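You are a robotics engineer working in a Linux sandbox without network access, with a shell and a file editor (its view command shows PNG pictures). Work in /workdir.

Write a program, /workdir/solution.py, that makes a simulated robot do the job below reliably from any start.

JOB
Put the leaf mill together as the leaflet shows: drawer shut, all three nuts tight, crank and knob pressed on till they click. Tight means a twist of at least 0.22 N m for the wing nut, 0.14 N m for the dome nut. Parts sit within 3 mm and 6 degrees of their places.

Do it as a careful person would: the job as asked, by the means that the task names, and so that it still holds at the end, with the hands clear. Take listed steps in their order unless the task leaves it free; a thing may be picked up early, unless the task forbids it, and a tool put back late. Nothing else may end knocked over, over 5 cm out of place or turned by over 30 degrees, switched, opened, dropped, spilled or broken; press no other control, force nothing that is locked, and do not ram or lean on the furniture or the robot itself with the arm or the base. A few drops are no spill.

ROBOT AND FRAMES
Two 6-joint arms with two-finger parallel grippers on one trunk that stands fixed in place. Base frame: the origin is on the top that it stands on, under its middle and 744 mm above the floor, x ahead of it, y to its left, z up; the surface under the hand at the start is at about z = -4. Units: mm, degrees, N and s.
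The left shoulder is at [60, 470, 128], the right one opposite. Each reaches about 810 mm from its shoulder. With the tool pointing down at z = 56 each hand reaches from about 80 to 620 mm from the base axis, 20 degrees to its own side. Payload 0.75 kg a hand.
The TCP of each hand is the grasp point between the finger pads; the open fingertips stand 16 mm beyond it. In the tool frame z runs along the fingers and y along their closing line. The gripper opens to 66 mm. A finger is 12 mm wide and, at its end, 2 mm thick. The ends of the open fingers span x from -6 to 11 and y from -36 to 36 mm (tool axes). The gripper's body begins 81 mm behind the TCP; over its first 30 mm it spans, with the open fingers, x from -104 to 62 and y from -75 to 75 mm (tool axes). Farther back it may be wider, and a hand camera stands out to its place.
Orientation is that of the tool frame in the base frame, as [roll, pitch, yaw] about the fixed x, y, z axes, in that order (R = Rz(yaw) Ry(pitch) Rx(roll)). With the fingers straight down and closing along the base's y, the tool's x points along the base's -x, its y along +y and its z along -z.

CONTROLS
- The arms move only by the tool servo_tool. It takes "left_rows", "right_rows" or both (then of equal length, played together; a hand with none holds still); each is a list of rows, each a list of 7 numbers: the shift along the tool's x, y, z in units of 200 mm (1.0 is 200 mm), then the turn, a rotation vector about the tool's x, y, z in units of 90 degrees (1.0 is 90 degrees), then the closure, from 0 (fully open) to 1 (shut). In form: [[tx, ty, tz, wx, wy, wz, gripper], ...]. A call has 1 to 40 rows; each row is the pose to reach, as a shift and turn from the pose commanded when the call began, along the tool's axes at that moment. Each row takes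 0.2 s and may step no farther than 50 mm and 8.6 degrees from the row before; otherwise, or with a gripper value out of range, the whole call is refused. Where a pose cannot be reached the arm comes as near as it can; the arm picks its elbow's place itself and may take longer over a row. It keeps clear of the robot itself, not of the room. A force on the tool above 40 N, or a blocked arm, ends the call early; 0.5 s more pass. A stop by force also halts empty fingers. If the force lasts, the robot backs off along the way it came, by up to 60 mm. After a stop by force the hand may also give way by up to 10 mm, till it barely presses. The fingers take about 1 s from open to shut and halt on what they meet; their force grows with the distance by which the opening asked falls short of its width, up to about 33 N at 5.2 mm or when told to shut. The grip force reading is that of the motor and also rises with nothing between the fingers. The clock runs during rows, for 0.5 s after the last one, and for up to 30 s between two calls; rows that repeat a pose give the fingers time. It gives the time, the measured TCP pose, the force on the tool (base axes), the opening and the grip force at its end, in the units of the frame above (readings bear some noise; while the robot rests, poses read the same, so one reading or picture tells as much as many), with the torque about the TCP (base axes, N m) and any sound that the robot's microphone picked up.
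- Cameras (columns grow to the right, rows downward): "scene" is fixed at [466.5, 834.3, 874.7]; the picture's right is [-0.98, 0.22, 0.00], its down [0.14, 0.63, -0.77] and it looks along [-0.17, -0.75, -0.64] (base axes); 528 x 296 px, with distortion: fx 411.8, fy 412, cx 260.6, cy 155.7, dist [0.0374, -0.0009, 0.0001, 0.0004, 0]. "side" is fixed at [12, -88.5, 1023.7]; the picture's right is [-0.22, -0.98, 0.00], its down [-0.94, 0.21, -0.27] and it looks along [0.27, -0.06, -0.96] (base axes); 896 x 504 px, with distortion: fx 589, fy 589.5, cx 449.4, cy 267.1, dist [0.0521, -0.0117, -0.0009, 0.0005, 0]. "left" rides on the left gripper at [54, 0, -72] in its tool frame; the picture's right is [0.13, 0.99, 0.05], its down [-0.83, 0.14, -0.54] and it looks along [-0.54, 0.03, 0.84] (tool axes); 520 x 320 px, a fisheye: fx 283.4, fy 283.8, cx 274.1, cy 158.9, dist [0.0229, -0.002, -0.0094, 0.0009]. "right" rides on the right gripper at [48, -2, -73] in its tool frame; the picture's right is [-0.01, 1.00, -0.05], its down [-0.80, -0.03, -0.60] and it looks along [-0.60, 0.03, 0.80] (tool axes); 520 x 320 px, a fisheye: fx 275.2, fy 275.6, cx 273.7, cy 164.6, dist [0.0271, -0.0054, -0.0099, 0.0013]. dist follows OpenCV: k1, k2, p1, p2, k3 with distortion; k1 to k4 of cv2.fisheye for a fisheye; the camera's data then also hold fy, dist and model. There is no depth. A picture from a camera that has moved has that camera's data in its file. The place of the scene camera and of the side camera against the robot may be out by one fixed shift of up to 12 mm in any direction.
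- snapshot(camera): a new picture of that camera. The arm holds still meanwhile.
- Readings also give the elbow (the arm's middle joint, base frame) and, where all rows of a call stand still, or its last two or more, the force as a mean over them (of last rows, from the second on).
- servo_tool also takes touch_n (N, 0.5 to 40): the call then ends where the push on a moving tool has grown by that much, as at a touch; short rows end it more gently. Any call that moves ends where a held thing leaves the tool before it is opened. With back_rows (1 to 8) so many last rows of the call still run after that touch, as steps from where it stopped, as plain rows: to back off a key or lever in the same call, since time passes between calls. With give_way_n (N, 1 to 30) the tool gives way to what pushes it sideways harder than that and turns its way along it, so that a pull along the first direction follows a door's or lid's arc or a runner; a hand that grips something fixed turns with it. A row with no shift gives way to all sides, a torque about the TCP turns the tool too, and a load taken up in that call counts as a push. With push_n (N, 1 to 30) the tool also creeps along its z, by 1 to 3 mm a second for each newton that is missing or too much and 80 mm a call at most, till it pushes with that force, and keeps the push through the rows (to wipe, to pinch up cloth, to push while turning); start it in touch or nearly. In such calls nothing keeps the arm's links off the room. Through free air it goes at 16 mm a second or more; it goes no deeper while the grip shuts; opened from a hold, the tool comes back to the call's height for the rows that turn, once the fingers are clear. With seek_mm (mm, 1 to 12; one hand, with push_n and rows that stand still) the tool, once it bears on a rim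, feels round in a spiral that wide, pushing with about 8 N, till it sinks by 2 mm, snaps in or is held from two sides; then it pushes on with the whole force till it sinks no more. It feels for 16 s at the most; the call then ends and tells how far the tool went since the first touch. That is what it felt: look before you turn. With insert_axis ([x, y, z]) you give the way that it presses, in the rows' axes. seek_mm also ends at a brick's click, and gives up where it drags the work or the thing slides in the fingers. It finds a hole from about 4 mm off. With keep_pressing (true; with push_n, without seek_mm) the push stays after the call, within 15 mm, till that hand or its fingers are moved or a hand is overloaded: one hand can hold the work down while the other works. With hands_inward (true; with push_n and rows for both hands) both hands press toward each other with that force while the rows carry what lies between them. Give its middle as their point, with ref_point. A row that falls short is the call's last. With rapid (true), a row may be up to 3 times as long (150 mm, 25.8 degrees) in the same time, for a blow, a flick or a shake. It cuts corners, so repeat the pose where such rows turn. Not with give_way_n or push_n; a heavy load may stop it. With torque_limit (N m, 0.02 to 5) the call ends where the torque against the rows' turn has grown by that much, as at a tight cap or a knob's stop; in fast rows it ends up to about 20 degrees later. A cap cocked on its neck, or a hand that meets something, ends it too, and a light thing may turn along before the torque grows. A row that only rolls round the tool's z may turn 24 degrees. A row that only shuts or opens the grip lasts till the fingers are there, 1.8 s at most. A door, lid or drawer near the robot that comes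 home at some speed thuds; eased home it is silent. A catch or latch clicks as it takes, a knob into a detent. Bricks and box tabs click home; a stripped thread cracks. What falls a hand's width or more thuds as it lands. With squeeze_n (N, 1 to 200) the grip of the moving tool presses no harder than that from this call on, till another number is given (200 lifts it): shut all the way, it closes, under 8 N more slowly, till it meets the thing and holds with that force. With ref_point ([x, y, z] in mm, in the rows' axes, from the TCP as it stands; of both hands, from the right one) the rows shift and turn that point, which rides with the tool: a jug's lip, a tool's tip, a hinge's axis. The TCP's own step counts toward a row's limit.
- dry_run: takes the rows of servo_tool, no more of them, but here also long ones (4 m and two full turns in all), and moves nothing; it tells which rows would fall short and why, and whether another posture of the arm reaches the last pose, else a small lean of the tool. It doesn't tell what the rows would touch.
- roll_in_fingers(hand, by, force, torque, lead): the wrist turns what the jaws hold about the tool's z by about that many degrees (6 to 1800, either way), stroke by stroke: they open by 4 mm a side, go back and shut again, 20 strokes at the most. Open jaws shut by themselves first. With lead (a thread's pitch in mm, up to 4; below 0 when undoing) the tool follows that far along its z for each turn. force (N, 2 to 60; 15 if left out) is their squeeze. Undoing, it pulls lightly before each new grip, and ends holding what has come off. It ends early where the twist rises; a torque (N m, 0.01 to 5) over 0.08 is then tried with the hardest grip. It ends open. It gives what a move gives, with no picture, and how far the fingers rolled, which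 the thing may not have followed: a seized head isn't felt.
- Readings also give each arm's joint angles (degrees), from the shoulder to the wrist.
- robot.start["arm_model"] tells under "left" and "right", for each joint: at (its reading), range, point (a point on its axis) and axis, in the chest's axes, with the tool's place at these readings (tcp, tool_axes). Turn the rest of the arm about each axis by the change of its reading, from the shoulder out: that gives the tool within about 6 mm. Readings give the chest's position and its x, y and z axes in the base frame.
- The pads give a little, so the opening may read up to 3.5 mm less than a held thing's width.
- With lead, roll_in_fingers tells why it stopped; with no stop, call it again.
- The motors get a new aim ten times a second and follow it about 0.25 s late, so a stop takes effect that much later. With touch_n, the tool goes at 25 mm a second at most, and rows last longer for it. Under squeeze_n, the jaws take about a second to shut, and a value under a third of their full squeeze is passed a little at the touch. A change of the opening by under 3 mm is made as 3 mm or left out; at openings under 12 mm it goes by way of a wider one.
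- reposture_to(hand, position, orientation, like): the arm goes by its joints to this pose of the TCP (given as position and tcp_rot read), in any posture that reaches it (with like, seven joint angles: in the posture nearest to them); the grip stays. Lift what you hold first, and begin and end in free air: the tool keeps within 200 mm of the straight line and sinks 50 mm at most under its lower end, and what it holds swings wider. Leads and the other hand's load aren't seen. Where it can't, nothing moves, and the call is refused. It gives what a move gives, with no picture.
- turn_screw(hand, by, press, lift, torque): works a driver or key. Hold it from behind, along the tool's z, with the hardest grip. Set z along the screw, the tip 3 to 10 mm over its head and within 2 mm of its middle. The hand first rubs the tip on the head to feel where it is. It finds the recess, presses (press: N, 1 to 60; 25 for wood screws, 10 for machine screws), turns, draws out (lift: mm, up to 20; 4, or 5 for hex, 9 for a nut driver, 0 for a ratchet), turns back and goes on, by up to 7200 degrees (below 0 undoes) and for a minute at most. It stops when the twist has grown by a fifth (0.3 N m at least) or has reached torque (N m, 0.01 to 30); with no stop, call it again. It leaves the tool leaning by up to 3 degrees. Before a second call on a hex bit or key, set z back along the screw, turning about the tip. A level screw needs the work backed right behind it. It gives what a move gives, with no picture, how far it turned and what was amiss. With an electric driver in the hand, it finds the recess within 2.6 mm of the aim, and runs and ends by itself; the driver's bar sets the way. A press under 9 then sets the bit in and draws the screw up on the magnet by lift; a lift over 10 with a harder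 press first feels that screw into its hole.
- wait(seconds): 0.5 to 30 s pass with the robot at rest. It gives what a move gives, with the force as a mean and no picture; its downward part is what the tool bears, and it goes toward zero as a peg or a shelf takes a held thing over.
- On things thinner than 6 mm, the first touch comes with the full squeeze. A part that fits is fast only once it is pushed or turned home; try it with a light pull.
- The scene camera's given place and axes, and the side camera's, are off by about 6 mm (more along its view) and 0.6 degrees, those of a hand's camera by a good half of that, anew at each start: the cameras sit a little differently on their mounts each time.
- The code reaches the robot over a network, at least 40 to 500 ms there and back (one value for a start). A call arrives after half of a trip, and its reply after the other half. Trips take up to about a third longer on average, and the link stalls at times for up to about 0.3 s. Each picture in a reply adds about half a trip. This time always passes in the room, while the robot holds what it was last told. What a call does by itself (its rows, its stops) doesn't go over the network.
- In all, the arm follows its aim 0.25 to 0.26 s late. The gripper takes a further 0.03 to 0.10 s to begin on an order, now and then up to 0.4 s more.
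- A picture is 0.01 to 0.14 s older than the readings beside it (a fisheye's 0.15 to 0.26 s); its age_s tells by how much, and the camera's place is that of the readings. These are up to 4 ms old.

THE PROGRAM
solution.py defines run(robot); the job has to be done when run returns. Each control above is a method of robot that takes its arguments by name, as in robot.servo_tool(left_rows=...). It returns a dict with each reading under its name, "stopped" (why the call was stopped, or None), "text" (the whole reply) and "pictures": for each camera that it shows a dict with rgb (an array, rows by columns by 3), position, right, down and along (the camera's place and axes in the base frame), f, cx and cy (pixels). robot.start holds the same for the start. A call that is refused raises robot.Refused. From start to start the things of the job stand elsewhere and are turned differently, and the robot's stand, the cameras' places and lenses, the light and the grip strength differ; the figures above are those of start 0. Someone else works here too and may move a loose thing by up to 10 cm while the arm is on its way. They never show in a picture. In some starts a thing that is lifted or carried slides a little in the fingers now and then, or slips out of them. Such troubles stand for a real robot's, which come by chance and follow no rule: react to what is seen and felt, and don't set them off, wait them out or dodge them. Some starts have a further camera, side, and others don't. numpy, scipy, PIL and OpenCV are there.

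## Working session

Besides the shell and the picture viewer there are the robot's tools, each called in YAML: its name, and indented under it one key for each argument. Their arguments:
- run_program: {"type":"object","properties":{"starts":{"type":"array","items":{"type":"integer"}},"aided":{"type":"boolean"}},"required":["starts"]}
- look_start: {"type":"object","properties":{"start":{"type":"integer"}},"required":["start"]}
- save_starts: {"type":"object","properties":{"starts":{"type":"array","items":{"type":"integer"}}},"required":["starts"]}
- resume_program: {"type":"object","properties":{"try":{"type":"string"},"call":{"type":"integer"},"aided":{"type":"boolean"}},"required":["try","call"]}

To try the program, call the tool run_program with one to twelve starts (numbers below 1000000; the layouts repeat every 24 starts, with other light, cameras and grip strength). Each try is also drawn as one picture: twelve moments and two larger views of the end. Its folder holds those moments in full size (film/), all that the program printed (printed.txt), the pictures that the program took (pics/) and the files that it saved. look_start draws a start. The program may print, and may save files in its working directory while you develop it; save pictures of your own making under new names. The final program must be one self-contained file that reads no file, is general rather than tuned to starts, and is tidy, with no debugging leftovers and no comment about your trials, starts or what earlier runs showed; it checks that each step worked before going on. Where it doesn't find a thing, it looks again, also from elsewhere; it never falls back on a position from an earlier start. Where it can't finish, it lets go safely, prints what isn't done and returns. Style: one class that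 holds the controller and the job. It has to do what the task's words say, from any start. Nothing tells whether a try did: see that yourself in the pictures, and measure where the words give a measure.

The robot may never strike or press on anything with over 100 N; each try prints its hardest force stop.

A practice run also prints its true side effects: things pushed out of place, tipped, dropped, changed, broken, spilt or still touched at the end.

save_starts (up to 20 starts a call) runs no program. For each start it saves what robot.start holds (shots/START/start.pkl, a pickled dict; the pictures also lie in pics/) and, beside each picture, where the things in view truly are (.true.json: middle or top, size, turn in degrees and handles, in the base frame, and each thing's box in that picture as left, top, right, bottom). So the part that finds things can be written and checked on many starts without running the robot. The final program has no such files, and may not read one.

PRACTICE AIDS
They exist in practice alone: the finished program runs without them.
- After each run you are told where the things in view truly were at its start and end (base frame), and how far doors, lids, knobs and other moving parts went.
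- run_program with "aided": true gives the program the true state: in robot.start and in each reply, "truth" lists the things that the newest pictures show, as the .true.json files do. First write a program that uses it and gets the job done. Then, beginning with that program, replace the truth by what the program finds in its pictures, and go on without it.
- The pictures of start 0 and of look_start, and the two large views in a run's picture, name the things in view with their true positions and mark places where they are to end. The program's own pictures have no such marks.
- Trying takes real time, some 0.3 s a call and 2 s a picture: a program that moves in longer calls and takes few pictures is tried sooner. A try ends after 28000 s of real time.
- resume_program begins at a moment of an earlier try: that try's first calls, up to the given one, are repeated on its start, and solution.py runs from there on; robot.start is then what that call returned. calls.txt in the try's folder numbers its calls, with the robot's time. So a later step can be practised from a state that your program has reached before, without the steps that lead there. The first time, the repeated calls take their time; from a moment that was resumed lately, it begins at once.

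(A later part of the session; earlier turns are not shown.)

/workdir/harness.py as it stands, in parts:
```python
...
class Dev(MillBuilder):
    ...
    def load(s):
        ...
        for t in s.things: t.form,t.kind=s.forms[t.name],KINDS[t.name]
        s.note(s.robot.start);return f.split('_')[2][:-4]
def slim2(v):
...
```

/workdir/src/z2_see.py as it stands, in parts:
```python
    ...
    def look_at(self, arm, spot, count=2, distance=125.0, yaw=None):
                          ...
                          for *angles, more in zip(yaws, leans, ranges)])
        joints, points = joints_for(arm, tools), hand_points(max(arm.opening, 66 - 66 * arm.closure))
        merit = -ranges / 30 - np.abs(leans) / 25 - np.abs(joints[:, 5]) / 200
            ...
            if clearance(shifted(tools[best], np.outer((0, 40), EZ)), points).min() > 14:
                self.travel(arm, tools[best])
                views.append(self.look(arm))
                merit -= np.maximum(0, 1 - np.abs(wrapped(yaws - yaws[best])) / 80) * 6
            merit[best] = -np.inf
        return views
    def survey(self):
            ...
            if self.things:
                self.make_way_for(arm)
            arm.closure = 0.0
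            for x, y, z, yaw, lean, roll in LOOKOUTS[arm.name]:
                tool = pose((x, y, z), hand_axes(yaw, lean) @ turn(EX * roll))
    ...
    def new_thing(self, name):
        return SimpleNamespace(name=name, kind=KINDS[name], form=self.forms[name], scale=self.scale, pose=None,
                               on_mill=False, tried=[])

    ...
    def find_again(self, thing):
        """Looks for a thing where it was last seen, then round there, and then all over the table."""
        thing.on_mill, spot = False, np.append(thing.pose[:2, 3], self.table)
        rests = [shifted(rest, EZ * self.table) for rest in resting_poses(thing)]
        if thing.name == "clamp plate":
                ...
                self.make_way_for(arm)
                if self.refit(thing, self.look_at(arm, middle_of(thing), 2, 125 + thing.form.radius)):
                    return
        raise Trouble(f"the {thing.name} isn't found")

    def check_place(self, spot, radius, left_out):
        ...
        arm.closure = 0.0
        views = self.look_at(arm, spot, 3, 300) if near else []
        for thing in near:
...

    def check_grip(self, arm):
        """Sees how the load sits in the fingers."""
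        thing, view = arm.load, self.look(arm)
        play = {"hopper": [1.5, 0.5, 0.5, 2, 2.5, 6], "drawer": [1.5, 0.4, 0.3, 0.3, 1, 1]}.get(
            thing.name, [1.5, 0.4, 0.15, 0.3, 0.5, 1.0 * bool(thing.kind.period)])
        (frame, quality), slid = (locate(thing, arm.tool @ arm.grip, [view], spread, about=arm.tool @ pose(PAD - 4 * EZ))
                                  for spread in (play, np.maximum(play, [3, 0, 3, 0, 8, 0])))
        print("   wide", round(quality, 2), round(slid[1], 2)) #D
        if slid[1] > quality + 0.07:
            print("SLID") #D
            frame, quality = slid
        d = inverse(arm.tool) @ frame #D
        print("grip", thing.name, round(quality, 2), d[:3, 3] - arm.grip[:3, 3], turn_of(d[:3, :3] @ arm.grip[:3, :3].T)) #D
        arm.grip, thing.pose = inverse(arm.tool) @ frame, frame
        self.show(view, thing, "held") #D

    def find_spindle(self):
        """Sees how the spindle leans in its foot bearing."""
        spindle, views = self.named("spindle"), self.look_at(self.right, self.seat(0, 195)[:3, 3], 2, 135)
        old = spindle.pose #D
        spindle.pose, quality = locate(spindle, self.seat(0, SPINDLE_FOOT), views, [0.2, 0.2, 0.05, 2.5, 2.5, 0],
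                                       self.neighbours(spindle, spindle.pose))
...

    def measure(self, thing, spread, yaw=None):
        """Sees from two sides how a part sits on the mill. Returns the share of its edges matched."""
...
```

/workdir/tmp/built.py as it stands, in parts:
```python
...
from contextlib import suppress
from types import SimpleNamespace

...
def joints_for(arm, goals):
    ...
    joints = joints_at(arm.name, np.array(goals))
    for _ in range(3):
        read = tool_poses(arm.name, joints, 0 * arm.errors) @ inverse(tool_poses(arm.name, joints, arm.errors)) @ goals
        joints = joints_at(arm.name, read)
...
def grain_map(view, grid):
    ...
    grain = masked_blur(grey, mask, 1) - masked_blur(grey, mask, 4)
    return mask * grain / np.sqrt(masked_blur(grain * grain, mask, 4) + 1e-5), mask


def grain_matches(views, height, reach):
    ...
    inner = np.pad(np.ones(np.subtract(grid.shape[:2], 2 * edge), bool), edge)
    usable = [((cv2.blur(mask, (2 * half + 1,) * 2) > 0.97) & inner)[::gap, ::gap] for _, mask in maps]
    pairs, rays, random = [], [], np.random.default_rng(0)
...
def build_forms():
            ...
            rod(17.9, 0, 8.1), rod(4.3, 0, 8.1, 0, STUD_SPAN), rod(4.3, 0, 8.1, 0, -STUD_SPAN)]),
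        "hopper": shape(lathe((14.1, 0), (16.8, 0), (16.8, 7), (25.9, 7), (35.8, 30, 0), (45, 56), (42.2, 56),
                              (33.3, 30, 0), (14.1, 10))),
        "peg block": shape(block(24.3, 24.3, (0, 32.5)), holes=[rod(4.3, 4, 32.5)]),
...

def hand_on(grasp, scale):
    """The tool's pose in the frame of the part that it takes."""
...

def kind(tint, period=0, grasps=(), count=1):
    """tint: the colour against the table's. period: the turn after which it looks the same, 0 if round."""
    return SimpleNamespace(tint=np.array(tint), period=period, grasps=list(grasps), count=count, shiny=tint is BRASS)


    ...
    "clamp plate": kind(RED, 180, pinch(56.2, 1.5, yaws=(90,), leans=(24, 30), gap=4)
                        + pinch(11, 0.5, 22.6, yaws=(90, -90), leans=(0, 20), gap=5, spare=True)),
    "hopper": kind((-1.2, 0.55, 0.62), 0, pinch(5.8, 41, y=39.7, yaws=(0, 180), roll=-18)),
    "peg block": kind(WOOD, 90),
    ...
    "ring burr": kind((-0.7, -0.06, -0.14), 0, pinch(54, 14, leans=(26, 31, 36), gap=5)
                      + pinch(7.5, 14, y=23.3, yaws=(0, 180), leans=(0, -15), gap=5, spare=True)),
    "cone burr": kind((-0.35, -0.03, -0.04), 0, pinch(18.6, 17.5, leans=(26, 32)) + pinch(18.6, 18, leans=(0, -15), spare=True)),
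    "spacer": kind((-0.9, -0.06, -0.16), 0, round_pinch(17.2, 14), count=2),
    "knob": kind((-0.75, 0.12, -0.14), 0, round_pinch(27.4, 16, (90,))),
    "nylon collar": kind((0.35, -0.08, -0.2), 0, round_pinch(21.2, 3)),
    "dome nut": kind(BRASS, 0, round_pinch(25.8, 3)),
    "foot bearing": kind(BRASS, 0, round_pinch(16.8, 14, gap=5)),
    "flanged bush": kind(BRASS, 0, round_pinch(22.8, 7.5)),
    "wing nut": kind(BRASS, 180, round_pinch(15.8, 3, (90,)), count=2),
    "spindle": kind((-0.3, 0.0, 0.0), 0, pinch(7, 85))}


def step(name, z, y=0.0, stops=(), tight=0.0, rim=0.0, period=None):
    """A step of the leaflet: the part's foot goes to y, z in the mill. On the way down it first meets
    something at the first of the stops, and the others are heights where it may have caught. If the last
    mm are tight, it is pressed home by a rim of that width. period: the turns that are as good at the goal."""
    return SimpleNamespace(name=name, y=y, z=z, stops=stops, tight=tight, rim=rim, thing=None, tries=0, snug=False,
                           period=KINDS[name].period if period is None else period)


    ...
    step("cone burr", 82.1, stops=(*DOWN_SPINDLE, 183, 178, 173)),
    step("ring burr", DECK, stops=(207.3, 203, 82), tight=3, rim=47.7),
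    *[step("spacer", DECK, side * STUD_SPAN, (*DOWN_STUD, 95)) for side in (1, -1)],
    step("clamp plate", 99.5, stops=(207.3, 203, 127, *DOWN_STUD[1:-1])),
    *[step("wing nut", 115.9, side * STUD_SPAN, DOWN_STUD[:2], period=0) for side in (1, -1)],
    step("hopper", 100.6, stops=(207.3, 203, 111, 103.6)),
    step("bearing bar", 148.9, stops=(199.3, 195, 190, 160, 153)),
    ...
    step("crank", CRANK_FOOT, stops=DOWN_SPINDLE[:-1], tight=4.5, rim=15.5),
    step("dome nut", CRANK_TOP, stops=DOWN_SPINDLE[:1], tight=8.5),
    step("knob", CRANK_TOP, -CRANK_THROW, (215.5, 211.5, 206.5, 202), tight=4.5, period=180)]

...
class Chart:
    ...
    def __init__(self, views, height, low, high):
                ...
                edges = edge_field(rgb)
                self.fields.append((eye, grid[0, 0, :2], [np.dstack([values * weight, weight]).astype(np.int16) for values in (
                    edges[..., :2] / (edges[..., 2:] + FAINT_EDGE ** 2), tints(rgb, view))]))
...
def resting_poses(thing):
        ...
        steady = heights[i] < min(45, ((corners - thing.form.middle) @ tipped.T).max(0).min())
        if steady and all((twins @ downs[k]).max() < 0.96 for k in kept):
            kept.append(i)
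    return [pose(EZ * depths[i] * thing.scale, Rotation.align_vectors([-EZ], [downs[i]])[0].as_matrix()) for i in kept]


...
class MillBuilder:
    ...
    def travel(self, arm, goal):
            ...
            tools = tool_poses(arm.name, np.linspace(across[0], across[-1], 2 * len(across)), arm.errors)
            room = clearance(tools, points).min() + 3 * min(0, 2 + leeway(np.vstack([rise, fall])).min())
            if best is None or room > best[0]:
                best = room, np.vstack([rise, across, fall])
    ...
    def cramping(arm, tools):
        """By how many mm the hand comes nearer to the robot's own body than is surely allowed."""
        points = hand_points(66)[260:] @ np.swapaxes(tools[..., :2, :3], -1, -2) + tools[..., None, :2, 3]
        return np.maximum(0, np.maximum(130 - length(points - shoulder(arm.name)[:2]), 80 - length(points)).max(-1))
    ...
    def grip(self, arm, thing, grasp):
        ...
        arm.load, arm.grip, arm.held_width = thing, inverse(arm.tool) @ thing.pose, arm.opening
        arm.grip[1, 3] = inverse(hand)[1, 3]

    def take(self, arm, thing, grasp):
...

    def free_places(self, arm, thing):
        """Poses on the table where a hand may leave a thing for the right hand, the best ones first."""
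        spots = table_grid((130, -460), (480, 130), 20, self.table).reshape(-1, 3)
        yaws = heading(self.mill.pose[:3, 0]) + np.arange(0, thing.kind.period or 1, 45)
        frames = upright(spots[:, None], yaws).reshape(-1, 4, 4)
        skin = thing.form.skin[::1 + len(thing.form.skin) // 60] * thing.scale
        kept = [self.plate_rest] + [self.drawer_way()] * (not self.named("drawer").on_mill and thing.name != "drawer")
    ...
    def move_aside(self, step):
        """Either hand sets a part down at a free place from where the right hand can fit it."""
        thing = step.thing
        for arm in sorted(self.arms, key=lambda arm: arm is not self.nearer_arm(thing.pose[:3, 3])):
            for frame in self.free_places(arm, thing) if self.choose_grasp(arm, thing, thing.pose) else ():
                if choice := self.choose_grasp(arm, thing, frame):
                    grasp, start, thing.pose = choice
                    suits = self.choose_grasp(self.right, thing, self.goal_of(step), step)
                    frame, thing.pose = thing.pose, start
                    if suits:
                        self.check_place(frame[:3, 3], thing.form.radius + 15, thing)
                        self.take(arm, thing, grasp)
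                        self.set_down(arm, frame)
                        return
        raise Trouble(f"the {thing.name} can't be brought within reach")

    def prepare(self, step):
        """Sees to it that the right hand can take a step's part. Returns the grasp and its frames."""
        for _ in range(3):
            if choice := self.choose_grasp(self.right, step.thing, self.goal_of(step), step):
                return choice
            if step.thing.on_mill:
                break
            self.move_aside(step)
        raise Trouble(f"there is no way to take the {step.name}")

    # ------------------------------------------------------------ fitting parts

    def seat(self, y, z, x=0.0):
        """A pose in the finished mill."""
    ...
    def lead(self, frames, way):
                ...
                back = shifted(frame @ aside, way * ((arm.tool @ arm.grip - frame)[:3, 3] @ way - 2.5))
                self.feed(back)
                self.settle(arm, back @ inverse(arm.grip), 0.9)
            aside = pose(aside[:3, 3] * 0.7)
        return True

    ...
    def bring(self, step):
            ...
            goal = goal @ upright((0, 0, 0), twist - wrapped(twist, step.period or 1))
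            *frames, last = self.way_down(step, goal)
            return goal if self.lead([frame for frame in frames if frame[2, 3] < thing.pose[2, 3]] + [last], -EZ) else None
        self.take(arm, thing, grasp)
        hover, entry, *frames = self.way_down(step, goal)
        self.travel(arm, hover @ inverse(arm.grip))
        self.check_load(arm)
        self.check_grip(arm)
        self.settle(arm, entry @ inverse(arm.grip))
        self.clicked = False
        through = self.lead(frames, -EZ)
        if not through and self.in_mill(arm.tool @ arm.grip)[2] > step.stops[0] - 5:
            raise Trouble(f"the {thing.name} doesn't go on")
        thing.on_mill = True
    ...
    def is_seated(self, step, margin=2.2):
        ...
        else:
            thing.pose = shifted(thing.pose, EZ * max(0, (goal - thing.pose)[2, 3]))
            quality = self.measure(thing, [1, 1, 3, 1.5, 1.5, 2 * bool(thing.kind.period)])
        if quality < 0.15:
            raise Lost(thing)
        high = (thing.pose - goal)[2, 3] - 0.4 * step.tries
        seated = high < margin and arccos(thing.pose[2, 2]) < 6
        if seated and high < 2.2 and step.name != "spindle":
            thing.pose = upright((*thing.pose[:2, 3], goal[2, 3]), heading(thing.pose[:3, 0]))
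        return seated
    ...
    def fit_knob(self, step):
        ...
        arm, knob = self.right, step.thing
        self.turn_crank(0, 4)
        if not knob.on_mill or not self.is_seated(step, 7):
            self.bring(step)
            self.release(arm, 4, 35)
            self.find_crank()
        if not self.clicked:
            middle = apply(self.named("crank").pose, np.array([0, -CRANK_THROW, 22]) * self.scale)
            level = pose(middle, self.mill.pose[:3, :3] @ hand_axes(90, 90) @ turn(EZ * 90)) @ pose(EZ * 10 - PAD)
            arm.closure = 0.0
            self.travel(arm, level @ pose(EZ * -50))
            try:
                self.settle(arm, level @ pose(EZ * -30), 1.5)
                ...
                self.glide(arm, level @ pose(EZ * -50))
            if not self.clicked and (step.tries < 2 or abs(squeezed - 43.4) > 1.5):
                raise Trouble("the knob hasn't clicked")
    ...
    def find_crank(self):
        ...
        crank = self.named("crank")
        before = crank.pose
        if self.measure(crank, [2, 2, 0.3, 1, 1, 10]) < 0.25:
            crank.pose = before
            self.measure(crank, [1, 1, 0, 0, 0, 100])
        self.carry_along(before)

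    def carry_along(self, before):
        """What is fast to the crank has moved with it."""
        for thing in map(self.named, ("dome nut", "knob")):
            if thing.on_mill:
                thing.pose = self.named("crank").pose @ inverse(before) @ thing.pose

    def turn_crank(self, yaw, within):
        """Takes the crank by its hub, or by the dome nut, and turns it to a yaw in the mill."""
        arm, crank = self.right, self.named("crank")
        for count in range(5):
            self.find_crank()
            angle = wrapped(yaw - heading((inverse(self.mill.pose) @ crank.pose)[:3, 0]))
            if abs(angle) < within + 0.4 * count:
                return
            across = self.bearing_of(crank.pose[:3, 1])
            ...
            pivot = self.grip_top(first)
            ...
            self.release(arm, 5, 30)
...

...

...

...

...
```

```bash
cd /workdir; cp -r src tmp/src_v2; cat > tmp/e1.py <<'E'
import sys;sys.path.insert(0,'/workdir')
from ed import sub
sub('f_', 'grid[0, 0, :2], [np', 'grid[0, 0, :2].copy(), [np',
'''        if steady and all((twins @ downs[k]).max() < 0.96 for k in kept):''',
'''        if steady and not (thing.kind.two_faced and downs[i, 2] > 0.9) and all((twins @ downs[k]).max() < 0.96 for k in kept):''',
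'''    return [pose(EZ * depths[i] * thing.scale, Rotation.align_vectors([-EZ], [downs[i]])[0].as_matrix()) for i in kept]
''','''    return [resting(thing, Rotation.align_vectors([-EZ], [downs[i]])[0].as_matrix()) for i in kept]


def resting(thing, axes=np.eye(3)):
    """The pose of a thing that lies turned like this on a level face, with its middle over the origin."""
    middle = axes @ thing.form.middle
    return pose(-thing.scale * np.append(middle[:2], (thing.form.points @ axes[2]).min()), axes)
''')
sub('b_','''    return mask * grain / np.sqrt(masked_blur(grain * grain, mask, 4) + 1e-5), mask
''','''    return mask * grain / np.sqrt(masked_blur(grain * grain, mask, 4) + 1e-5), mask > 0
''','cv2.blur(mask, (2 * half + 1,) * 2)','cv2.blur(np.float32(mask), (2 * half + 1,) * 2)')
sub('e_','''(25.9, 7), (35.8, 30, 0), (45, 56), (42.2, 56),
                              (33.3, 30, 0), (14.1, 10))),''','''(25.9, 7), (33.3, 20, 0), (39.5, 32, 0), (43.2, 44, 0),
                              (45, 56), (42.2, 56), (40.4, 44, 0), (36.5, 32, 0), (29.8, 20, 0), (21, 11, 0), (14.1, 10))),''',
'''def hand_on(grasp''','''def righting_pinch(width, low, high, lean=45):
    """Steep ways between two heights, to stand up a part that has fallen on its side or on its head."""
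    return [grasp for angle, tip in ((lean, low), (90, (low + high) / 2 - 5.5), (135, high - 13.4))
            for grasp in pinch(width, tip, leans=(angle, -angle), gap=5, spare=True)]


def hand_on(grasp''',
'''def kind(tint, period=0, grasps=(), count=1):
    """tint: the colour against the table's. period: the turn after which it looks the same, 0 if round."""
    return SimpleNamespace(tint=np.array(tint), period=period, grasps=list(grasps), count=count, shiny=tint is BRASS)
''','''def kind(tint, period=0, grasps=(), count=1, two_faced=False):
    """tint: the colour against the table's. period: the turn after which it looks the same, 0 if round.
    two_faced: it is the same upside down."""
    return SimpleNamespace(tint=np.array(tint), period=period, grasps=list(grasps), count=count, two_faced=two_faced,
                           shiny=tint is BRASS)
''',
'leans=(0, 20), gap=5, spare=True)),\n    "hopper": kind((-1.2, 0.55, 0.62), 0, pinch(5.8, 41, y=39.7, yaws=(0, 180), roll=-18)),',
'''leans=(0, 20), gap=5, spare=True), two_faced=True),
    "hopper": kind((-1.2, 0.55, 0.62), 0, pinch(5.6, 41, y=41, yaws=(0, 180), roll=-15)
                   + pinch(5.6, 40, y=41.5, yaws=(0, 180), leans=(35, -35), roll=-15, spare=True)
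                   + pinch(33.6, -5, leans=(120, -120), gap=5, spare=True)),''',
'leans=(0, -15), gap=5, spare=True)),','leans=(0, -15), gap=5, spare=True) + righting_pinch(54, 7, 20)),',
'''pinch(18.6, 17.5, leans=(26, 32)) + pinch(18.6, 18, leans=(0, -15), spare=True)),''',
'''pinch(18.6, 17.5, leans=(26, 32))
                      + pinch(18.6, 18, leans=(0, -15), spare=True) + righting_pinch(18.6, 17.5, 25, 60)),''',
'round_pinch(17.2, 14), count=2)','round_pinch(17.2, 14) + righting_pinch(17.2, 8, 19), 2, two_faced=True)',
'round_pinch(27.4, 16, (90,)))','round_pinch(27.4, 16, (90,)) + righting_pinch(27.4, 15, 31))',
'round_pinch(21.2, 3))','round_pinch(21.2, 3) + righting_pinch(21.2, 1, 10.6), two_faced=True)',
'round_pinch(25.8, 3))','round_pinch(25.8, 3) + righting_pinch(25.8, 1, 14))',
'round_pinch(16.8, 14, gap=5))','round_pinch(16.8, 14, gap=5) + righting_pinch(16.8, 6, 18))',
'round_pinch(22.8, 7.5))','round_pinch(22.8, 7.5) + righting_pinch(22.8, 5, 13.6))',
'round_pinch(15.8, 3, (90,)), count=2)','round_pinch(15.8, 3, (90,)) + righting_pinch(37.2, 8.5, 20), 2)',
'pinch(7, 85))}','''pinch(7, 85) + pinch(7, 68, -3.6, leans=(45,))
                    + pinch(7, 68, 3.6, leans=(-45,)) + pinch(7, 67, -1, leans=(90,), spare=True))}''',
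'''def step(name, z, y=0.0, stops=(), tight=0.0, rim=0.0, period=None):
    """A step of the leaflet: the part's foot goes to y, z in the mill. On the way down it first meets
    something at the first of the stops, and the others are heights where it may have caught. If the last
    mm are tight, it is pressed home by a rim of that width. period: the turns that are as good at the goal."""
    return SimpleNamespace(name=name, y=y, z=z, stops=stops, tight=tight, rim=rim, thing=None, tries=0, snug=False,
                           period=KINDS[name].period if period is None else period)
''','''def step(name, z, y=0.0, stops=(), loose=0, tight=0.0, rim=0.0, period=None):
    """A step of the leaflet: the part's foot goes to y, z in the mill. On the way down it first meets something
    at the first of the stops. The others are heights where it may have caught; it passes the loose ones with room
    to spare. If the last mm are tight, it is pressed home by a rim of that width. period: the turns that are as
    good at the goal."""
    return SimpleNamespace(name=name, y=y, z=z, stops=stops, loose=loose, tight=tight, rim=rim, thing=None, tries=0,
                           snug=False, period=KINDS[name].period if period is None else period)
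''',
'stops=(207.3, 203, 82), tight','stops=(207.3, 203, 81), loose=2, tight',
'*DOWN_STUD[1:-1])),','*DOWN_STUD[1:-1]), loose=2),',
'stops=(207.3, 203, 111, 103.6)),','stops=(207.3, 203, 111, 104), loose=2),',
'step("dome nut", CRANK_TOP, stops=DOWN_SPINDLE[:1], tight=8.5)','step("dome nut", 196, stops=DOWN_SPINDLE[:1], tight=7.5)',
'(215.5, 211.5, 206.5, 202), tight=4.5,','(215.5, 211.5), tight=12,')

sub('z1','''            room = clearance(tools, points).min() + 3 * min(0, 2 + leeway(np.vstack([rise, fall])).min())
''','''            room = min(clearance(tools, points).min(), (tools[:, 2, :3] @ points.T + tools[:, 2, 3:]).min() - self.table)
            room += 3 * min(0, 2 + leeway(np.vstack([rise, fall])).min())
''')
sub('z2','hand_points(max(arm.opening, 66 - 66 * arm.closure))','hand_points(66)',
'''                self.travel(arm, tools[best])
''','''                self.travel(arm, tools[best])
                if arm.closure:
                    self.open_to(arm, 66)
''',
'on_mill=False, tried=[])','on_mill=False, tried=[], slides=0)',
'''        thing.on_mill, spot = False, np.append(thing.pose[:2, 3], self.table)
''','''        step, last = next(step for step in self.steps if step.thing is thing), thing.pose
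        thing.on_mill = length((last - self.goal_of(step))[:2, 3]) < 15 and step.name != "drawer"
        if thing.on_mill:
            with suppress(Lost):
                self.is_seated(step)
                return
        thing.on_mill, spot = False, np.append(last[:2, 3], self.table)
''',
'''            self.make_way_for(arm)
            arm.closure = 0.0
            views = self.survey()''','''            self.make_way_for(arm)
            views = self.survey()''',
'''                if self.refit(thing, self.look_at(arm, middle_of(thing), 2, 125 + thing.form.radius)):
                    return
        raise''','''                middle, size = middle_of(thing), max(thing.form.radius, thing.form.top / 2)
                views = self.look_at(arm, middle, 3, 125 + size)
                chart = Chart(views, self.table, middle - size - 40, middle + size + 40)
                thing.pose = (self.likely_poses(thing, chart, views, rests) or [frame])[0]
                if self.refit(thing, views):
                    return
        thing.pose = last
        raise''',
'''        arm.closure = 0.0
        views = self.look_at(arm, spot, 3, 300)''','''        views = self.look_at(arm, spot, 3, 300)''')
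s=open('/workdir/src/z2_see.py').read()
a=s.index('    def check_grip(');b=s.index('    def find_spindle(');c=s.index('    def measure(')
s=s[:a]+'''    def check_grip(self, arm):
        """Sees how the load sits in the fingers. A small part that has slid is hard to judge, so it is taken anew."""
        thing, view, pads, held = arm.load, self.look(arm), arm.tool @ pose(PAD - 4 * EZ), arm.tool @ arm.grip
        play = {"hopper": [1.5, 0.7, 0.7, 2, 2.5, 6], "drawer": [1.5, 0.4, 0.3, 0.3, 1, 1]}.get(
            thing.name, [1.5, 0.4, 0.15, 0.3, 0.5, 1.0 * bool(thing.kind.period)])
        (firm, quality), (loose, loose_quality) = (locate(thing, held, [view], spread, about=pads)
                                                   for spread in (play, np.maximum(play, [3, 0, 3, 0, 8, 0])))
        small = max(thing.form.radius, thing.form.top) < 40
        shift = (inverse(pads) @ firm @ inverse(held) @ pads)[0, 3]
        slid = loose_quality > quality + 0.12 + 0.12 * small or abs(shift) > 1.8
        thing.pose = loose if slid else firm
        d = inverse(arm.tool) @ thing.pose #D
        print("SLID\\n" * int(slid) + "grip", thing.name, round(quality, 2), round(loose_quality, 2), round(shift, 1), d[:3, 3] - arm.grip[:3, 3], turn_of(d[:3, :3] @ arm.grip[:3, :3].T)) #D
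        arm.grip = inverse(arm.tool) @ thing.pose
        self.show(view, thing, "held") #D
        thing.slides += slid
        if slid and small and thing.slides < 3 and not thing.on_mill:
            raise Trouble(f"the {thing.name} has slid in the fingers")

'''+s[b:c]+'''    def measure(self, thing, spread, yaw=None, about=None):
        """Sees from two sides how a part sits on the mill. Returns the share of its edges matched."""
        top = apply(thing.pose, thing.form.middle * [1, 1, 1.7] * thing.scale)
        views = self.look_at(self.right, top, 2, 120 + thing.form.radius / 2, yaw)
        near, far = (locate(thing, thing.pose, views, np.multiply(spread, wider), self.neighbours(thing, thing.pose), about)
                     for wider in (1, [2, 2, 3, 2, 2, 4]))
        thing.pose, quality = far if far[1] > near[1] + 0.1 else near
        print("measure", thing.name, round(near[1], 2), round(far[1], 2), apply(inverse(self.mill.pose), thing.pose[:3, 3]) / self.scale, turn_of((inverse(self.mill.pose) @ thing.pose)[:3, :3])[2].round(1), "tilt", arccos(thing.pose[2, 2]).round(1)) #D
        for view in views: self.show(view, thing, "seat") #D
        self.tell(thing.name) #D
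        return quality
'''
open('/workdir/src/z2_see.py','w').write(s)

sub('z3','''        arm.grip[1, 3] = inverse(hand)[1, 3]
''','''        arm.grip[1, 3], arm.rest = inverse(hand)[1, 3], resting(thing, thing.pose[:3, :3])
''',
'''    def free_places(self, arm, thing):
        """Poses on the table where a hand may leave a thing for the right hand, the best ones first."""
''','''    def free_places(self, arm, thing, rest):
        """Poses on the table where a hand may leave a thing, resting like this, for the right hand; the best first."""
''',
'''np.arange(0, thing.kind.period or 1, 45)
        frames = upright(spots[:, None], yaws).reshape(-1, 4, 4)
''','''np.arange(0, (thing.kind.period or 1) if rest[2, 2] > 0.99 else 360, 45)
        frames = upright(spots[:, None], yaws).reshape(-1, 4, 4) @ rest
''',
'''        """Either hand sets a part down at a free place from where the right hand can fit it."""
        thing = step.thing
        for arm in sorted(self.arms, key=lambda arm: arm is not self.nearer_arm(thing.pose[:3, 3])):
            for frame in self.free_places(arm, thing) if self.choose_grasp(arm, thing, thing.pose) else ():
                if choice := self.choose_grasp(arm, thing, frame):
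                    grasp, start, thing.pose = choice
                    suits = self.choose_grasp(self.right, thing, self.goal_of(step), step)
''','''        """Either hand sets a part down at a free place from where the right hand can fit it. A part that
        has fallen over may first have to be laid so that the right hand can stand it up."""
        thing, stands = step.thing, step.name != "spindle"
        rests = [resting(thing)] * stands
        if thing.pose[2, 2] < 0.99:
            rests += [rest for rest in resting_poses(thing) if abs(rest[2, 2]) < 0.7]
        arms = [arm for arm in self.arms if self.choose_grasp(arm, thing, thing.pose)]
        for rest, arm in product(rests, sorted(arms, key=lambda arm: arm is not self.nearer_arm(thing.pose[:3, 3]))):
            for frame in self.free_places(arm, thing, rest):
                if choice := self.choose_grasp(arm, thing, frame):
                    grasp, start, thing.pose = choice
                    if stands and rest[2, 2] < 0.99:
                        suits = self.choose_grasp(self.right, thing, upright((*frame[:2, 3], self.table), heading(frame[:3, 1]) - 90))
                    else:
                        suits = self.choose_grasp(self.right, thing, self.goal_of(step), step)
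''',
'for _ in range(3):\n            if choice := self.choose_grasp(self.right, step.thing','for _ in range(4):\n            if choice := self.choose_grasp(self.right, step.thing',
'''                self.feed(back)
''','''                self.feed(back)
                if arm.load.name == "hopper":
                    self.check_grip(arm)
''',
'''            *frames, last = self.way_down(step, goal)
            return goal if self.lead([frame for frame in frames if frame[2, 3] < thing.pose[2, 3]] + [last], -EZ) else None
        self.take(arm, thing, grasp)
        hover, entry, *frames = self.way_down(step, goal)
        self.travel(arm, hover @ inverse(arm.grip))
        self.check_load(arm)
        self.check_grip(arm)
        self.settle(arm, entry @ inverse(arm.grip))
        self.clicked = False
        through = self.lead(frames, -EZ)
        if not through and self.in_mill(arm.tool @ arm.grip)[2] > step.stops[0] - 5:
            raise''','''        else:
            self.take(arm, thing, grasp)
        hover, entry, *frames, last = self.way_down(step, goal)
        if not thing.on_mill:
            self.travel(arm, hover @ inverse(arm.grip))
            self.check_load(arm)
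            self.check_grip(arm)
            self.settle(arm, entry @ inverse(arm.grip))
            self.clicked = False
        through = self.lead(frames[thing.on_mill:step.loose], -EZ)
        if through and step.loose:
            if thing.on_mill:
                self.check_grip(arm)
            self.settle(arm, frames[step.loose - 1] @ inverse(arm.grip))
        below = [frame for frame in frames[step.loose:] if frame[2, 3] < (arm.tool @ arm.grip)[2, 3]]
        through = through and self.lead(below + [last], -EZ)
        if not through and not thing.on_mill and self.in_mill(arm.tool @ arm.grip)[2] > step.stops[0] - 5:
            raise''',
'''        else:
            thing.pose = shifted(thing.pose, EZ * max(0, (goal - thing.pose)[2, 3]))
            quality = self.measure(thing, [1, 1, 3, 1.5, 1.5, 2 * bool(thing.kind.period)])
        if quality < 0.15:
            raise Lost(thing)
        high = (thing.pose - goal)[2, 3] - 0.4 * step.tries
        seated = high < margin and arccos(thing.pose[2, 2]) < 6
''','''        else:
            tilt, high = 3 if step.name == "hopper" else 1.5, (thing.pose - goal)[2, 3]
            starts, fits = [shifted(thing.pose, EZ * max(0, -high)), upright(goal[:3, 3], heading(thing.pose[:3, 0]))], []
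            for thing.pose in starts[:1 + (high > 9)]:
                fits.append((self.measure(thing, [1, 1, 3, tilt, tilt, 2 * bool(thing.kind.period)]), thing.pose))
            quality, thing.pose = max(fits, key=lambda fitted: fitted[0])
        if quality < 0.15:
            raise Lost(thing)
        high = (thing.pose - goal)[2, 3] - 0.4 * step.tries
        seated = high < margin and arccos(thing.pose[2, 2]) < (3 + 0.5 * step.tries if step.name == "hopper" else 6)
''',
'''            self.release(arm, 4, 35)
            self.find_crank()
        if not self.clicked:
''','''            self.release(arm, 4, 35)
            self.find_crank()
            step.tight = 4.5  # let go, it slides down as far as its catch
            knob.pose = shifted(self.goal_of(step), EZ * step.tight)
            if not self.is_seated(step, 8):
                raise Trouble("the knob sticks on its pin")
        if not self.clicked:
''','if not knob.on_mill or not self.is_seated(step, 7):','if not knob.on_mill or not self.is_seated(step, 8):',
'np.array([0, -CRANK_THROW, 22])','np.array([0, -CRANK_THROW, 23])',
'abs(squeezed - 43.4) > 1.5','abs(squeezed - 44.6) > 1.5',
'''        before = crank.pose
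        if self.measure(crank, [2, 2, 0.3, 1, 1, 10]) < 0.25:
            crank.pose = before
            self.measure(crank, [1, 1, 0, 0, 0, 100])
        self.carry_along(before)

    def carry_along(self, before):
        """What is fast to the crank has moved with it."""
        for thing in map(self.named, ("dome nut", "knob")):
            if thing.on_mill:
                thing.pose = self.named("crank").pose @ inverse(before) @ thing.pose

    def turn_crank(self, yaw, within):
        """Takes the crank by its hub, or by the dome nut, and turns it to a yaw in the mill."""
        arm, crank = self.right, self.named("crank")
        for count in range(5):
            self.find_crank()
            angle = wrapped(yaw - heading((inverse(self.mill.pose) @ crank.pose)[:3, 0]))
            if abs(angle) < within + 0.4 * count:
                return
''','''        yaw = heading(crank.pose[:3, 0])
        for spread in (10, 45):
            self.set_crank(upright(self.seat(0, CRANK_FOOT)[:3, 3], yaw))
            if self.measure(crank, [0.05, 0.05, 0.1, 1.2, 1.2, spread], about=self.seat(0, SPINDLE_FOOT)) > 0.25:
                break
        self.set_crank(crank.pose)

    def set_crank(self, frame):
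        """Notes the pose of the crank and of what is fast to it."""
        for step in self.steps:
            if step.name in ("spindle", "crank", "dome nut", "knob") and step.thing.on_mill:
                step.thing.pose = frame @ pose(np.array([0, step.y, step.z - CRANK_FOOT]) * self.scale)

    def turn_crank(self, yaw, within):
        """Takes the crank by its hub, or by the dome nut, and turns it to a yaw in the mill, till both
        its ends lie within so many mm of the mill's middle plane."""
        arm, crank = self.right, self.named("crank")
        for count in range(6):
            self.find_crank()
            angle = wrapped(yaw - heading((inverse(self.mill.pose) @ crank.pose)[:3, 0]))
            aside = max(abs(self.in_mill(crank.pose @ pose(EY * y))[0]) for y in (0, -CRANK_THROW))
            if abs(angle) < 20 and aside < within + 0.3 * count:
                return
''',
'''            pivot = self.grip_top(first)
            last''','''            pivot = self.straddle_top(first)
            self.open_to(arm, 0)
            last''',
'''            before, crank.pose = crank.pose, upright(self.seat(0, CRANK_FOOT)[:3, 3], heading(crank.pose[:3, 0]) + last - first)
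            self.carry_along(before)
''','''            self.set_crank(upright(self.seat(0, CRANK_FOOT)[:3, 3], heading(crank.pose[:3, 0]) + last - first))
''',
'''    def grip_top(self, bearing):
        """Closes the right hand on the dome nut, or on the crank's hub. Returns the pivot for an upright spindle."""
        arm, crank = self.right, self.named("crank")
''','''    def straddle_top(self, bearing):
        """Sets the right hand on the mill's axis, open round the dome nut or the crank's hub. Returns the pivot."""
        arm, lean = self.right, length(self.in_mill(self.named("crank").pose)[:2])
''',
'''        tool = self.pivot(apply(crank.pose, EZ * (tip - CRANK_FOOT) * self.scale)) @ fingertips(bearing)
        arm.closure = 1 - (width * self.scale + 12) / 66
        self.travel(arm, shifted(tool, EZ * 40))
        self.settle(arm, tool, 0.7)
        self.open_to(arm, 0)
        return self.pivot(self.seat(0, tip)[:3, 3])
''','''        pivot = self.pivot(self.seat(0, tip)[:3, 3])
        arm.closure = max(0.0, 1 - (width * self.scale + 10 + 2 * lean) / 66)
        self.travel(arm, shifted(pivot, EZ * 40) @ fingertips(bearing))
        self.settle(arm, pivot @ fingertips(bearing))
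        return pivot
''',
'self.turn_crank(0, 4)','self.turn_crank(0, 5)',
'''        self.turn_crank(180, 4)
        self.find_spindle()
''','''        self.turn_crank(180, 5)
        if not self.named("dome nut").on_mill:
            self.find_spindle()
''',
'''        draws the spindle over till the bar meets the hopper, so the hopper is first nudged the other way."""
        arm, crank = self.right, self.named("crank")
        for count in range(4):
            self.straighten_bar()
            self.turn_crank(0, 1.2)
            x, y, _ = self.in_mill(crank.pose)
            if max(abs(x) + 1, abs(y)) < 1.9 + 0.4 * count:
                return
            bearing = wrapped(self.bearing_of(crank.pose[:3, 0]), 180)
            middle = self.grip_top(bearing) @ fingertips(self.bearing(self.pivot(self.mill.pose[:3, 3])))
            for side in (5.5, -1):
                self.glide(arm, shifted(middle, self.mill.pose[:3, 1] * side), 1.5, push=0 * EZ)
            self.settle(arm, shifted(middle, -self.mill.pose[:3, 1]), 0.5)
            self.release(arm, 5, 40)
        raise''','''        draws the spindle over till the bar meets the hopper, so a finger first nudges them all the other way."""
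        arm, crank = self.right, self.named("crank")
        self.straighten_bar()
        self.turn_crank(0, 2.5)
        for count in range(4):
            bearing = wrapped(self.bearing_of(self.mill.pose[:3, 0]), 180)
            middle = self.straddle_top(bearing) @ fingertips(bearing)
            gap = (arm.opening - 25.8 * self.scale) / 2
            self.glide(arm, shifted(middle, self.mill.pose[:3, 1] * (gap + 7.5 + count / 2)), 1.5, push=0 * EZ)
            self.show(self.look(arm), crank, "nudge", False); print("nudged", self.in_mill(arm.tool @ pose(PAD)) - EY * gap); self.tell("dome nut", "hopper") #D
            self.glide(arm, middle, 1, push=0 * EZ)
            self.glide(arm, shifted(middle, EZ * 40))
            self.turn_crank(0, 1.2)
            self.tell("dome nut", "hopper", "clamp plate") #D
            if self.in_mill(crank.pose)[1] > -1.6 - 0.4 * count:
                return self.straighten_bar()
        raise''',
'''        for place in self.free_places(arm, arm.load):
            frames = place @ upright((0, 0, 0), np.arange(0, 360, arm.load.kind.period or 30))
''','''        for place in self.free_places(arm, arm.load, arm.rest):
            frames = place @ upright((0, 0, 0), np.arange(0, 360 if arm.rest[2, 2] > 0.99 else 1, arm.load.kind.period or 30))
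''')
sub('a_','from types import','from itertools import product\nfrom types import')
E
python tmp/e1.py && cat > build.py <<'E'
import glob,re
s=''.join(open(f).read() for f in sorted(glob.glob('/workdir/src/*.py')))
s=''.join(l for l in s.splitlines(True) if not l.rstrip().endswith('#D'))
compile(s,'solution.py','exec');open('/workdir/solution.py','w').write(s);print(len(s.splitlines()),'lines')
E
python build.py; python -m pyflakes solution.py 2>&1 | head; cat t_plan.py; python tmp/mem.py
```

```text
1972 lines
python3.13: No module named pyflakes
from harness import *
import io,contextlib
F=build_forms()
import lib; lib.nearest_views=lambda *a:[];lib.build_forms=lambda:F;lib.locate=lambda t,f,*a,**k:(f,1)
from scipy.interpolate import RegularGridInterpolator as RG
KO=RG(([-15,0,20,35],[0,25,90,145,165,181]),[[121,138,180,205,205,205],[135,155,176,172,166,166],[205,200,183,148,131,131],[240,230,186,142,128,128]])
class Fake(MillBuilder):
    def __init__(s,n):
        st=pickle.load(open(f'shots/{n}/start.pkl','rb'));super().__init__(SimpleNamespace(start=st,Refused=ZeroDivisionError))
        A,s.table,_,_=pickle.load(open(f'data/survey{n}.pkl','rb'));s.notes=[];s.cur='';s.rowsn=0
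        for a,b in zip(s.arms,A): a.errors=b.errors;s.set(a,joints_for(a,[PARKED[a.name]])[0])
        for nm,p,c in pickle.load(open(f'data/things{n}.pkl','rb')):
            s.scale=c;t=s.new_thing(nm);t.pose=p;s.things.append(t)
        s.mill=s.things[0];s.plate_rest=apply(s.named("clamp plate").pose, table_grid((-55, -80), (56, 81), 10, 0).reshape(-1, 3));s.assign_parts()
    def set(s,a,j): a.joints=np.array(j);a.tool=tool_poses(a.name,a.joints[None],a.errors)[0]
    def follow(s,a,path,**k):
        path=np.array(path);l=leeway(path).min();s.rowsn+=len(path)
        if a.closure<1: a.opening=66-66*a.closure
        if l<0: s.notes.append(f'{s.cur}:lee{l:.0f}j{np.minimum(path-JOINT_RANGE[0],JOINT_RANGE[1]-path).min(0).argmin()+1}{a.name[0]}@{sys._getframe(2).f_code.co_name}')
        P=hand_points(a.opening);T=tool_poses(a.name,path[::2],a.errors);c=s.room(a.load)(T,P[P[:,2]<-30],6).min()
        if c<2.5: s.notes.append(f'{s.cur}:hit{c:.1f}@{sys._getframe(2).f_code.co_name}')
        if not all(s.is_allowed(a,t,103) for t in T[T[:,2,3]<90]): s.notes.append(f'{s.cur}:body@{sys._getframe(2).f_code.co_name}')
        s.set(a,path[-1]);s.clicked=sys._getframe(2).f_code.co_name in("press_home","fit_knob") and sys._getframe(1).f_code.co_name=="press" or s.clicked;return {'stopped':None}
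    def open_to(s,a,o): a.closure=1-o/66;a.opening=min(66,o) or s.w
    def grip(s,a,t,g): s.w=g.width*t.scale;super().grip(a,t,g)
    def look(s,a): return None
    def show(s,*a):pass
    def tell(s,*a):pass
    def refit(s,*a): return True
    def likeness(s,*a): return 1
    def check_grip(s,a): pass
    def stroke(s,st,p,t): s.sweep(p,-110);st.snug+=1;s.w=25.5*s.scale;return st.snug>2
    def is_allowed(s,a,t,r=110):
        p=(apply(t,PAD)-shoulder(a.name))*[1,1,0];y=abs(wrapped(heading(-t[:3,0])-heading(p)));l=np.clip(90-arccos(t[:3,2]@unit(-t[:3,0]*[1,1,0])),-15,35)
        return length(p)-(r-105)>KO([l,y])[0]
    def look_at(s,a,p,c=2,*r,**k):
        v=super().look_at(a,p,c,*r,**k)
        if len(v)<c: s.notes.append(f'{s.cur}:views{len(v)}')
        return v
    def find_spindle(s):
        s.look_at(s.right,s.seat(0,195)[:3,3],2,135);s.named('spindle').pose=s.seat(0,SPINDLE_FOOT)@pose(axes=turn(turn(EZ*rng.uniform(0,360))@EX*(1 if s.named('flanged bush').on_mill else 3.8)));return 1
    def measure(s,t,sp,yaw=None):
        s.look_at(s.right,apply(t.pose,t.form.middle*[1,1,1.7]*t.scale),2,120+t.form.radius/2,yaw)
        if t.name in('foot bearing','ring burr','flanged bush','crank','knob'): t.pose[2,3]=s.goal_of(next(x for x in s.steps if x.thing is t))[2,3]
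        if 'nut' in t.name: t.pose[2,3]=s.seat(0,107.7 if 'wing' in t.name else 195)[2,3]
        return 1
    def twist(s): b=s.named('bearing bar');b.pose=b.pose@upright((0,0,0),9)
    def move_aside(s,st):
        p=st.thing.pose[:2,3].round();super().move_aside(st);s.notes.append(f'>{st.name.split()[-1][:4]}'+('' if p[1]>0 else 'R'))
if __name__=='__main__':
  for n in map(int,sys.argv[1:]):
    rng=np.random.default_rng(n);m=Fake(n);t0=time.process_time()
    with contextlib.redirect_stdout(open(f'tmp/plan{n}.txt','w')):
        for st in m.steps:
            m.cur=st.name.split()[-1]
            try: {"drawer": m.fit_drawer, "wing nut": m.fit_wing_nut, "dome nut":m.fit_dome_nut,"knob": lambda st:(m.fit_knob(st),m.twist(),m.straighten())}.get(st.name,m.mount)(st)
            except Trouble as e:
                m.notes.append(f'!!{st.name}: {e} @{[f.name for f in traceback.extract_tb(e.__traceback__)][-3:]}');st.thing.pose=m.seat(st.y,st.z,FRONT*(st.name=='drawer'));st.thing.on_mill=True;m.right.load=m.left.load=None
    print(n,f'{time.process_time()-t0:.0f}s',*dict.fromkeys(m.notes),flush=True)
import 80 80 0
forms 140 138 2
views 186 186 2
(np.float64(-8.51915078103685), 0.24958859946987058)
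cal 310 213 6
chart 370 244 24
```

```bash
cd /workdir; python - <<'E'
from ed import sub
sub('z3','frames[thing.on_mill:step.loose]','frames[int(thing.on_mill):step.loose]')
sub('t_plan.py','def measure(s,t,sp,yaw=None)','def measure(s,t,sp,yaw=None,about=None)',"else 195)[2,3]","else 196)[2,3]")
sub('harness.py',"        s.note(s.robot.start);return","        for t in s.things: vars(t).setdefault('slides',0)\n        s.note(s.robot.start);return")
E
cat > t_lie.py <<'E'
from t_plan import *
import collections
R=collections.defaultdict(list)
for n in map(int,sys.argv[1:]):
    import t_plan;t_plan.rng=rng=np.random.default_rng(n);m=Fake(n)
    for st in m.steps:
        t=st.thing;p0=t.pose;m.cur=''
        for r in resting_poses(t):
            if r[2,2]>.99: continue
            for k in range(30):
                t.pose=upright((*(p0[:2,3]+rng.normal(size=2)*20),m.table),rng.uniform(0,360))@r
                if m.room(t)(t.pose,t.form.skin*t.scale)>4: break
            m.notes=[];t0=time.process_time();t.tried=[]
            with contextlib.redirect_stdout(open(f'tmp/lie.txt','w')):
                try: m.prepare(st);o=str(sum(x[0]=='>' for x in m.notes))
                except Trouble as e: o='X'+str(sum(x[0]=='>' for x in m.notes))+('' if 'brought' in str(e) else str(e)[-12:]);m.right.load=m.left.load=None
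            dt=time.process_time()-t0
            R[t.name,round(arccos(r[2,2]))].append(o+''.join({x.split('@')[0] for x in m.notes if x[0]!='>'})+(f'({dt:.0f}s)' if dt>8 else ''))
        t.pose=m.seat(st.y,st.z,FRONT*(st.name=='drawer'));t.on_mill=True
for k,v in R.items(): print(*k,*v)
E
(timeout 550 python t_plan.py 0 3 7 9 12 16 20 22 > tmp/p1.txt 2>&1 &) ; timeout 550 python t_lie.py 1 2 5 8; cat tmp/p1.txt
```

```text
0 23s >collR >spac >platR >nut bar:hit0.5@feed bar:hit0.6@mount nut:hit0.2@stroke
3 23s >bearR >spac >nut >hopp >coll nut:hit0.5@stroke
7 20s >spac >nut bar:hit1.7@feed bar:hit1.9@mount nut:hit0.1@stroke
9 20s >bearR >spac >nut >hopp nut:hit0.3@stroke
12 21s >draw burr:body@grip burr:body@settle burr:body@take burr:body@set_down >burrR >spac >nut >bushR nut:hit0.4@stroke
16 21s >bearR >spac >nut >hopp >barR bar:hit2.4@feed nut:hit0.2@stroke
20 21s >bushR >spac >platR >nut >hopp nut:hit0.3@stroke
22 21s >knobR >spac >platR >nut bar:hit1.5@feed bar:hit1.5@mount nut:hit0.1@stroke
```

```bash
cd /workdir; python - <<'E'
from ed import sub
sub('z3','''        arms = [arm for arm in self.arms if self.choose_grasp(arm, thing, thing.pose)]
        for rest, arm in product(rests, sorted(arms, key=lambda arm: arm is not self.nearer_arm(thing.pose[:3, 3]))):
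            for frame in self.free_places(arm, thing, rest):
                if choice := self.choose_grasp(arm, thing, frame):
''','''        for rest, arm in product(rests, sorted(self.arms, key=lambda arm: arm is not self.nearer_arm(thing.pose[:3, 3]))):
            grasps = [grasp for grasp in thing.kind.grasps if self.choose_grasp(arm, thing, thing.pose, grasps=[grasp])]
            for frame in self.free_places(arm, thing, rest) if grasps else ():
                if choice := self.choose_grasp(arm, thing, frame, grasps=grasps):
''')
sub('t_lie.py',"        t.pose=m.seat(","            print(t.name,round(arccos(r[2,2])),R[t.name,round(arccos(r[2,2]))][-1],round(dt),file=open(f'tmp/lie{n}.log','a'))\n        t.pose=m.seat(")
E
rm -f tmp/lie*.log; (timeout 400 python t_lie.py 2 > tmp/p1.txt 2>&1 &) ; timeout 400 python -m cProfile -s cumtime t_lie.py 1 | head -60 | cut -c1-130; cat tmp/lie2.log | tr '\n' ';'
```

```text
drawer 177 X0
drawer 90 1 0
foot bearing 90 X0
foot bearing 180 2:lee-0j5r(8s)
spindle 90 X0
cone burr 108 X0(19s)
cone burr 180 X0(18s)
ring burr 180 1
ring burr 90 1
spacer 90 1 1
clamp plate 90 X0
wing nut 90 X0(18s) X0 X0(17s) X0
wing nut 125 X0 X0
wing nut 51 1 0
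wing nut 180 X0(12s) X0(13s)
hopper 180 1
hopper 38 1
hopper 60 0
bearing bar 180 X0
bearing bar 90 X0
flanged bush 180 2:hit1.7(14s)
flanged bush 52 1
flanged bush 90 1
nylon collar 90 1
crank 90 X0 X0
crank 150 X0
crank 166 X0
crank 161 X0
dome nut 90 1
dome nut 108 2
knob 79 1
knob 180 2:body
         164625823 function calls (164608828 primitive calls) in 193.743 seconds

   Ordered by: cumulative time

   ncalls  tottime  percall  cumtime  percall filename:lineno(function)
    553/1    0.004    0.000  193.744  193.744 {built-in method builtins.exec}
        1    0.028    0.028  193.744  193.744 t_lie.py:1(<module>)
       41    0.001    0.000  190.756    4.653 built.py:1459(prepare)
       42    0.001    0.000  187.220    4.458 t_plan.py:48(move_aside)
       42    0.035    0.001  187.219    4.458 built.py:1435(move_aside)
     3023    0.121    0.000  163.032    0.054 built.py:1350(choose_grasp)
     8390    0.911    0.000  139.900    0.017 built.py:1330(stance)
    17603    0.745    0.000  126.326    0.007 built.py:145(joints_for)
   106378   13.625    0.000  113.935    0.001 built.py:113(tool_poses)
   958727    1.849    0.000   60.382    0.000 {built-in method builtins.sum}
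  2396715    3.907    0.000   58.534    0.000 built.py:125(<genexpr>)
  1443116   15.644    0.000   54.656    0.000 numeric.py:1556(cross)
  2085712   27.958    0.000   36.738    0.000 built.py:19(turn)
  4329500    9.275    0.000   35.284    0.000 numeric.py:1482(moveaxis)
     3483   14.987    0.004   26.375    0.008 built.py:1012(room)
    14470   25.542    0.002   26.067    0.002 built.py:1018(clearance)
  8659026   14.029    0.000   21.862    0.000 numeric.py:1420(normalize_axis_tuple)
       60    0.062    0.001   14.563    0.243 built.py:1418(free_places)
  2485090   13.256    0.000   13.256    0.000 {method 'reduce' of 'numpy.ufunc' objects}
    70414    2.583    0.000   10.646    0.000 built.py:134(joints_at)
    25455    0.091    0.000    9.479    0.000 fromnumeric.py:69(_wrapreduction)
       90    0.022    0.000    9.206    0.102 built.py:1032(travel)
    12177    1.323    0.000    6.416    0.001 built.py:451(hand_points)
drawer 177 X0 1;drawer 90 1 2;drawer 90 0 0;foot bearing 90 1 1;foot bearing 180 2 5;spindle 90 X0 0;cone burr 108 X0(8s) 8;cone burr 180 X0(16s) 16;ring burr 180 1 3;ring burr 90 0 0;spacer 90 1 1;spacer 90 2 5;clamp plate 90 X0 0;wing nut 90 X0(11s) 11;wing nut 90 X0 2;wing nut 125 X0(12s) 12;wing nut 51 1:lee-6j5l:lee-5j5l 2;wing nut 180 X0(18s) 18;wing nut 90 X0 2;wing nut 90 X0 2;wing nut 125 X0 2;wing nut 51 1 1;wing nut 180 X0 2;hopper 180 1 5;hopper 38 0 0;hopper 60 0 0;bearing bar 180 X0 0;bearing bar 90 X0 0;flanged bush 180 2:body 7;flanged bush 52 0 0;flanged bush 90 1:hit1.8:hit0.8:hit1.3 4;nylon collar 90 1:lee-1j5l 1;crank 90 X0 1;crank 90 X0 1;crank 150 X0 1;crank 166 X0 1;crank 161 X0 1;dome nut 90 1 1;dome nut 108 2 5;knob 79 2 4;knob 180 2:body 4;
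```

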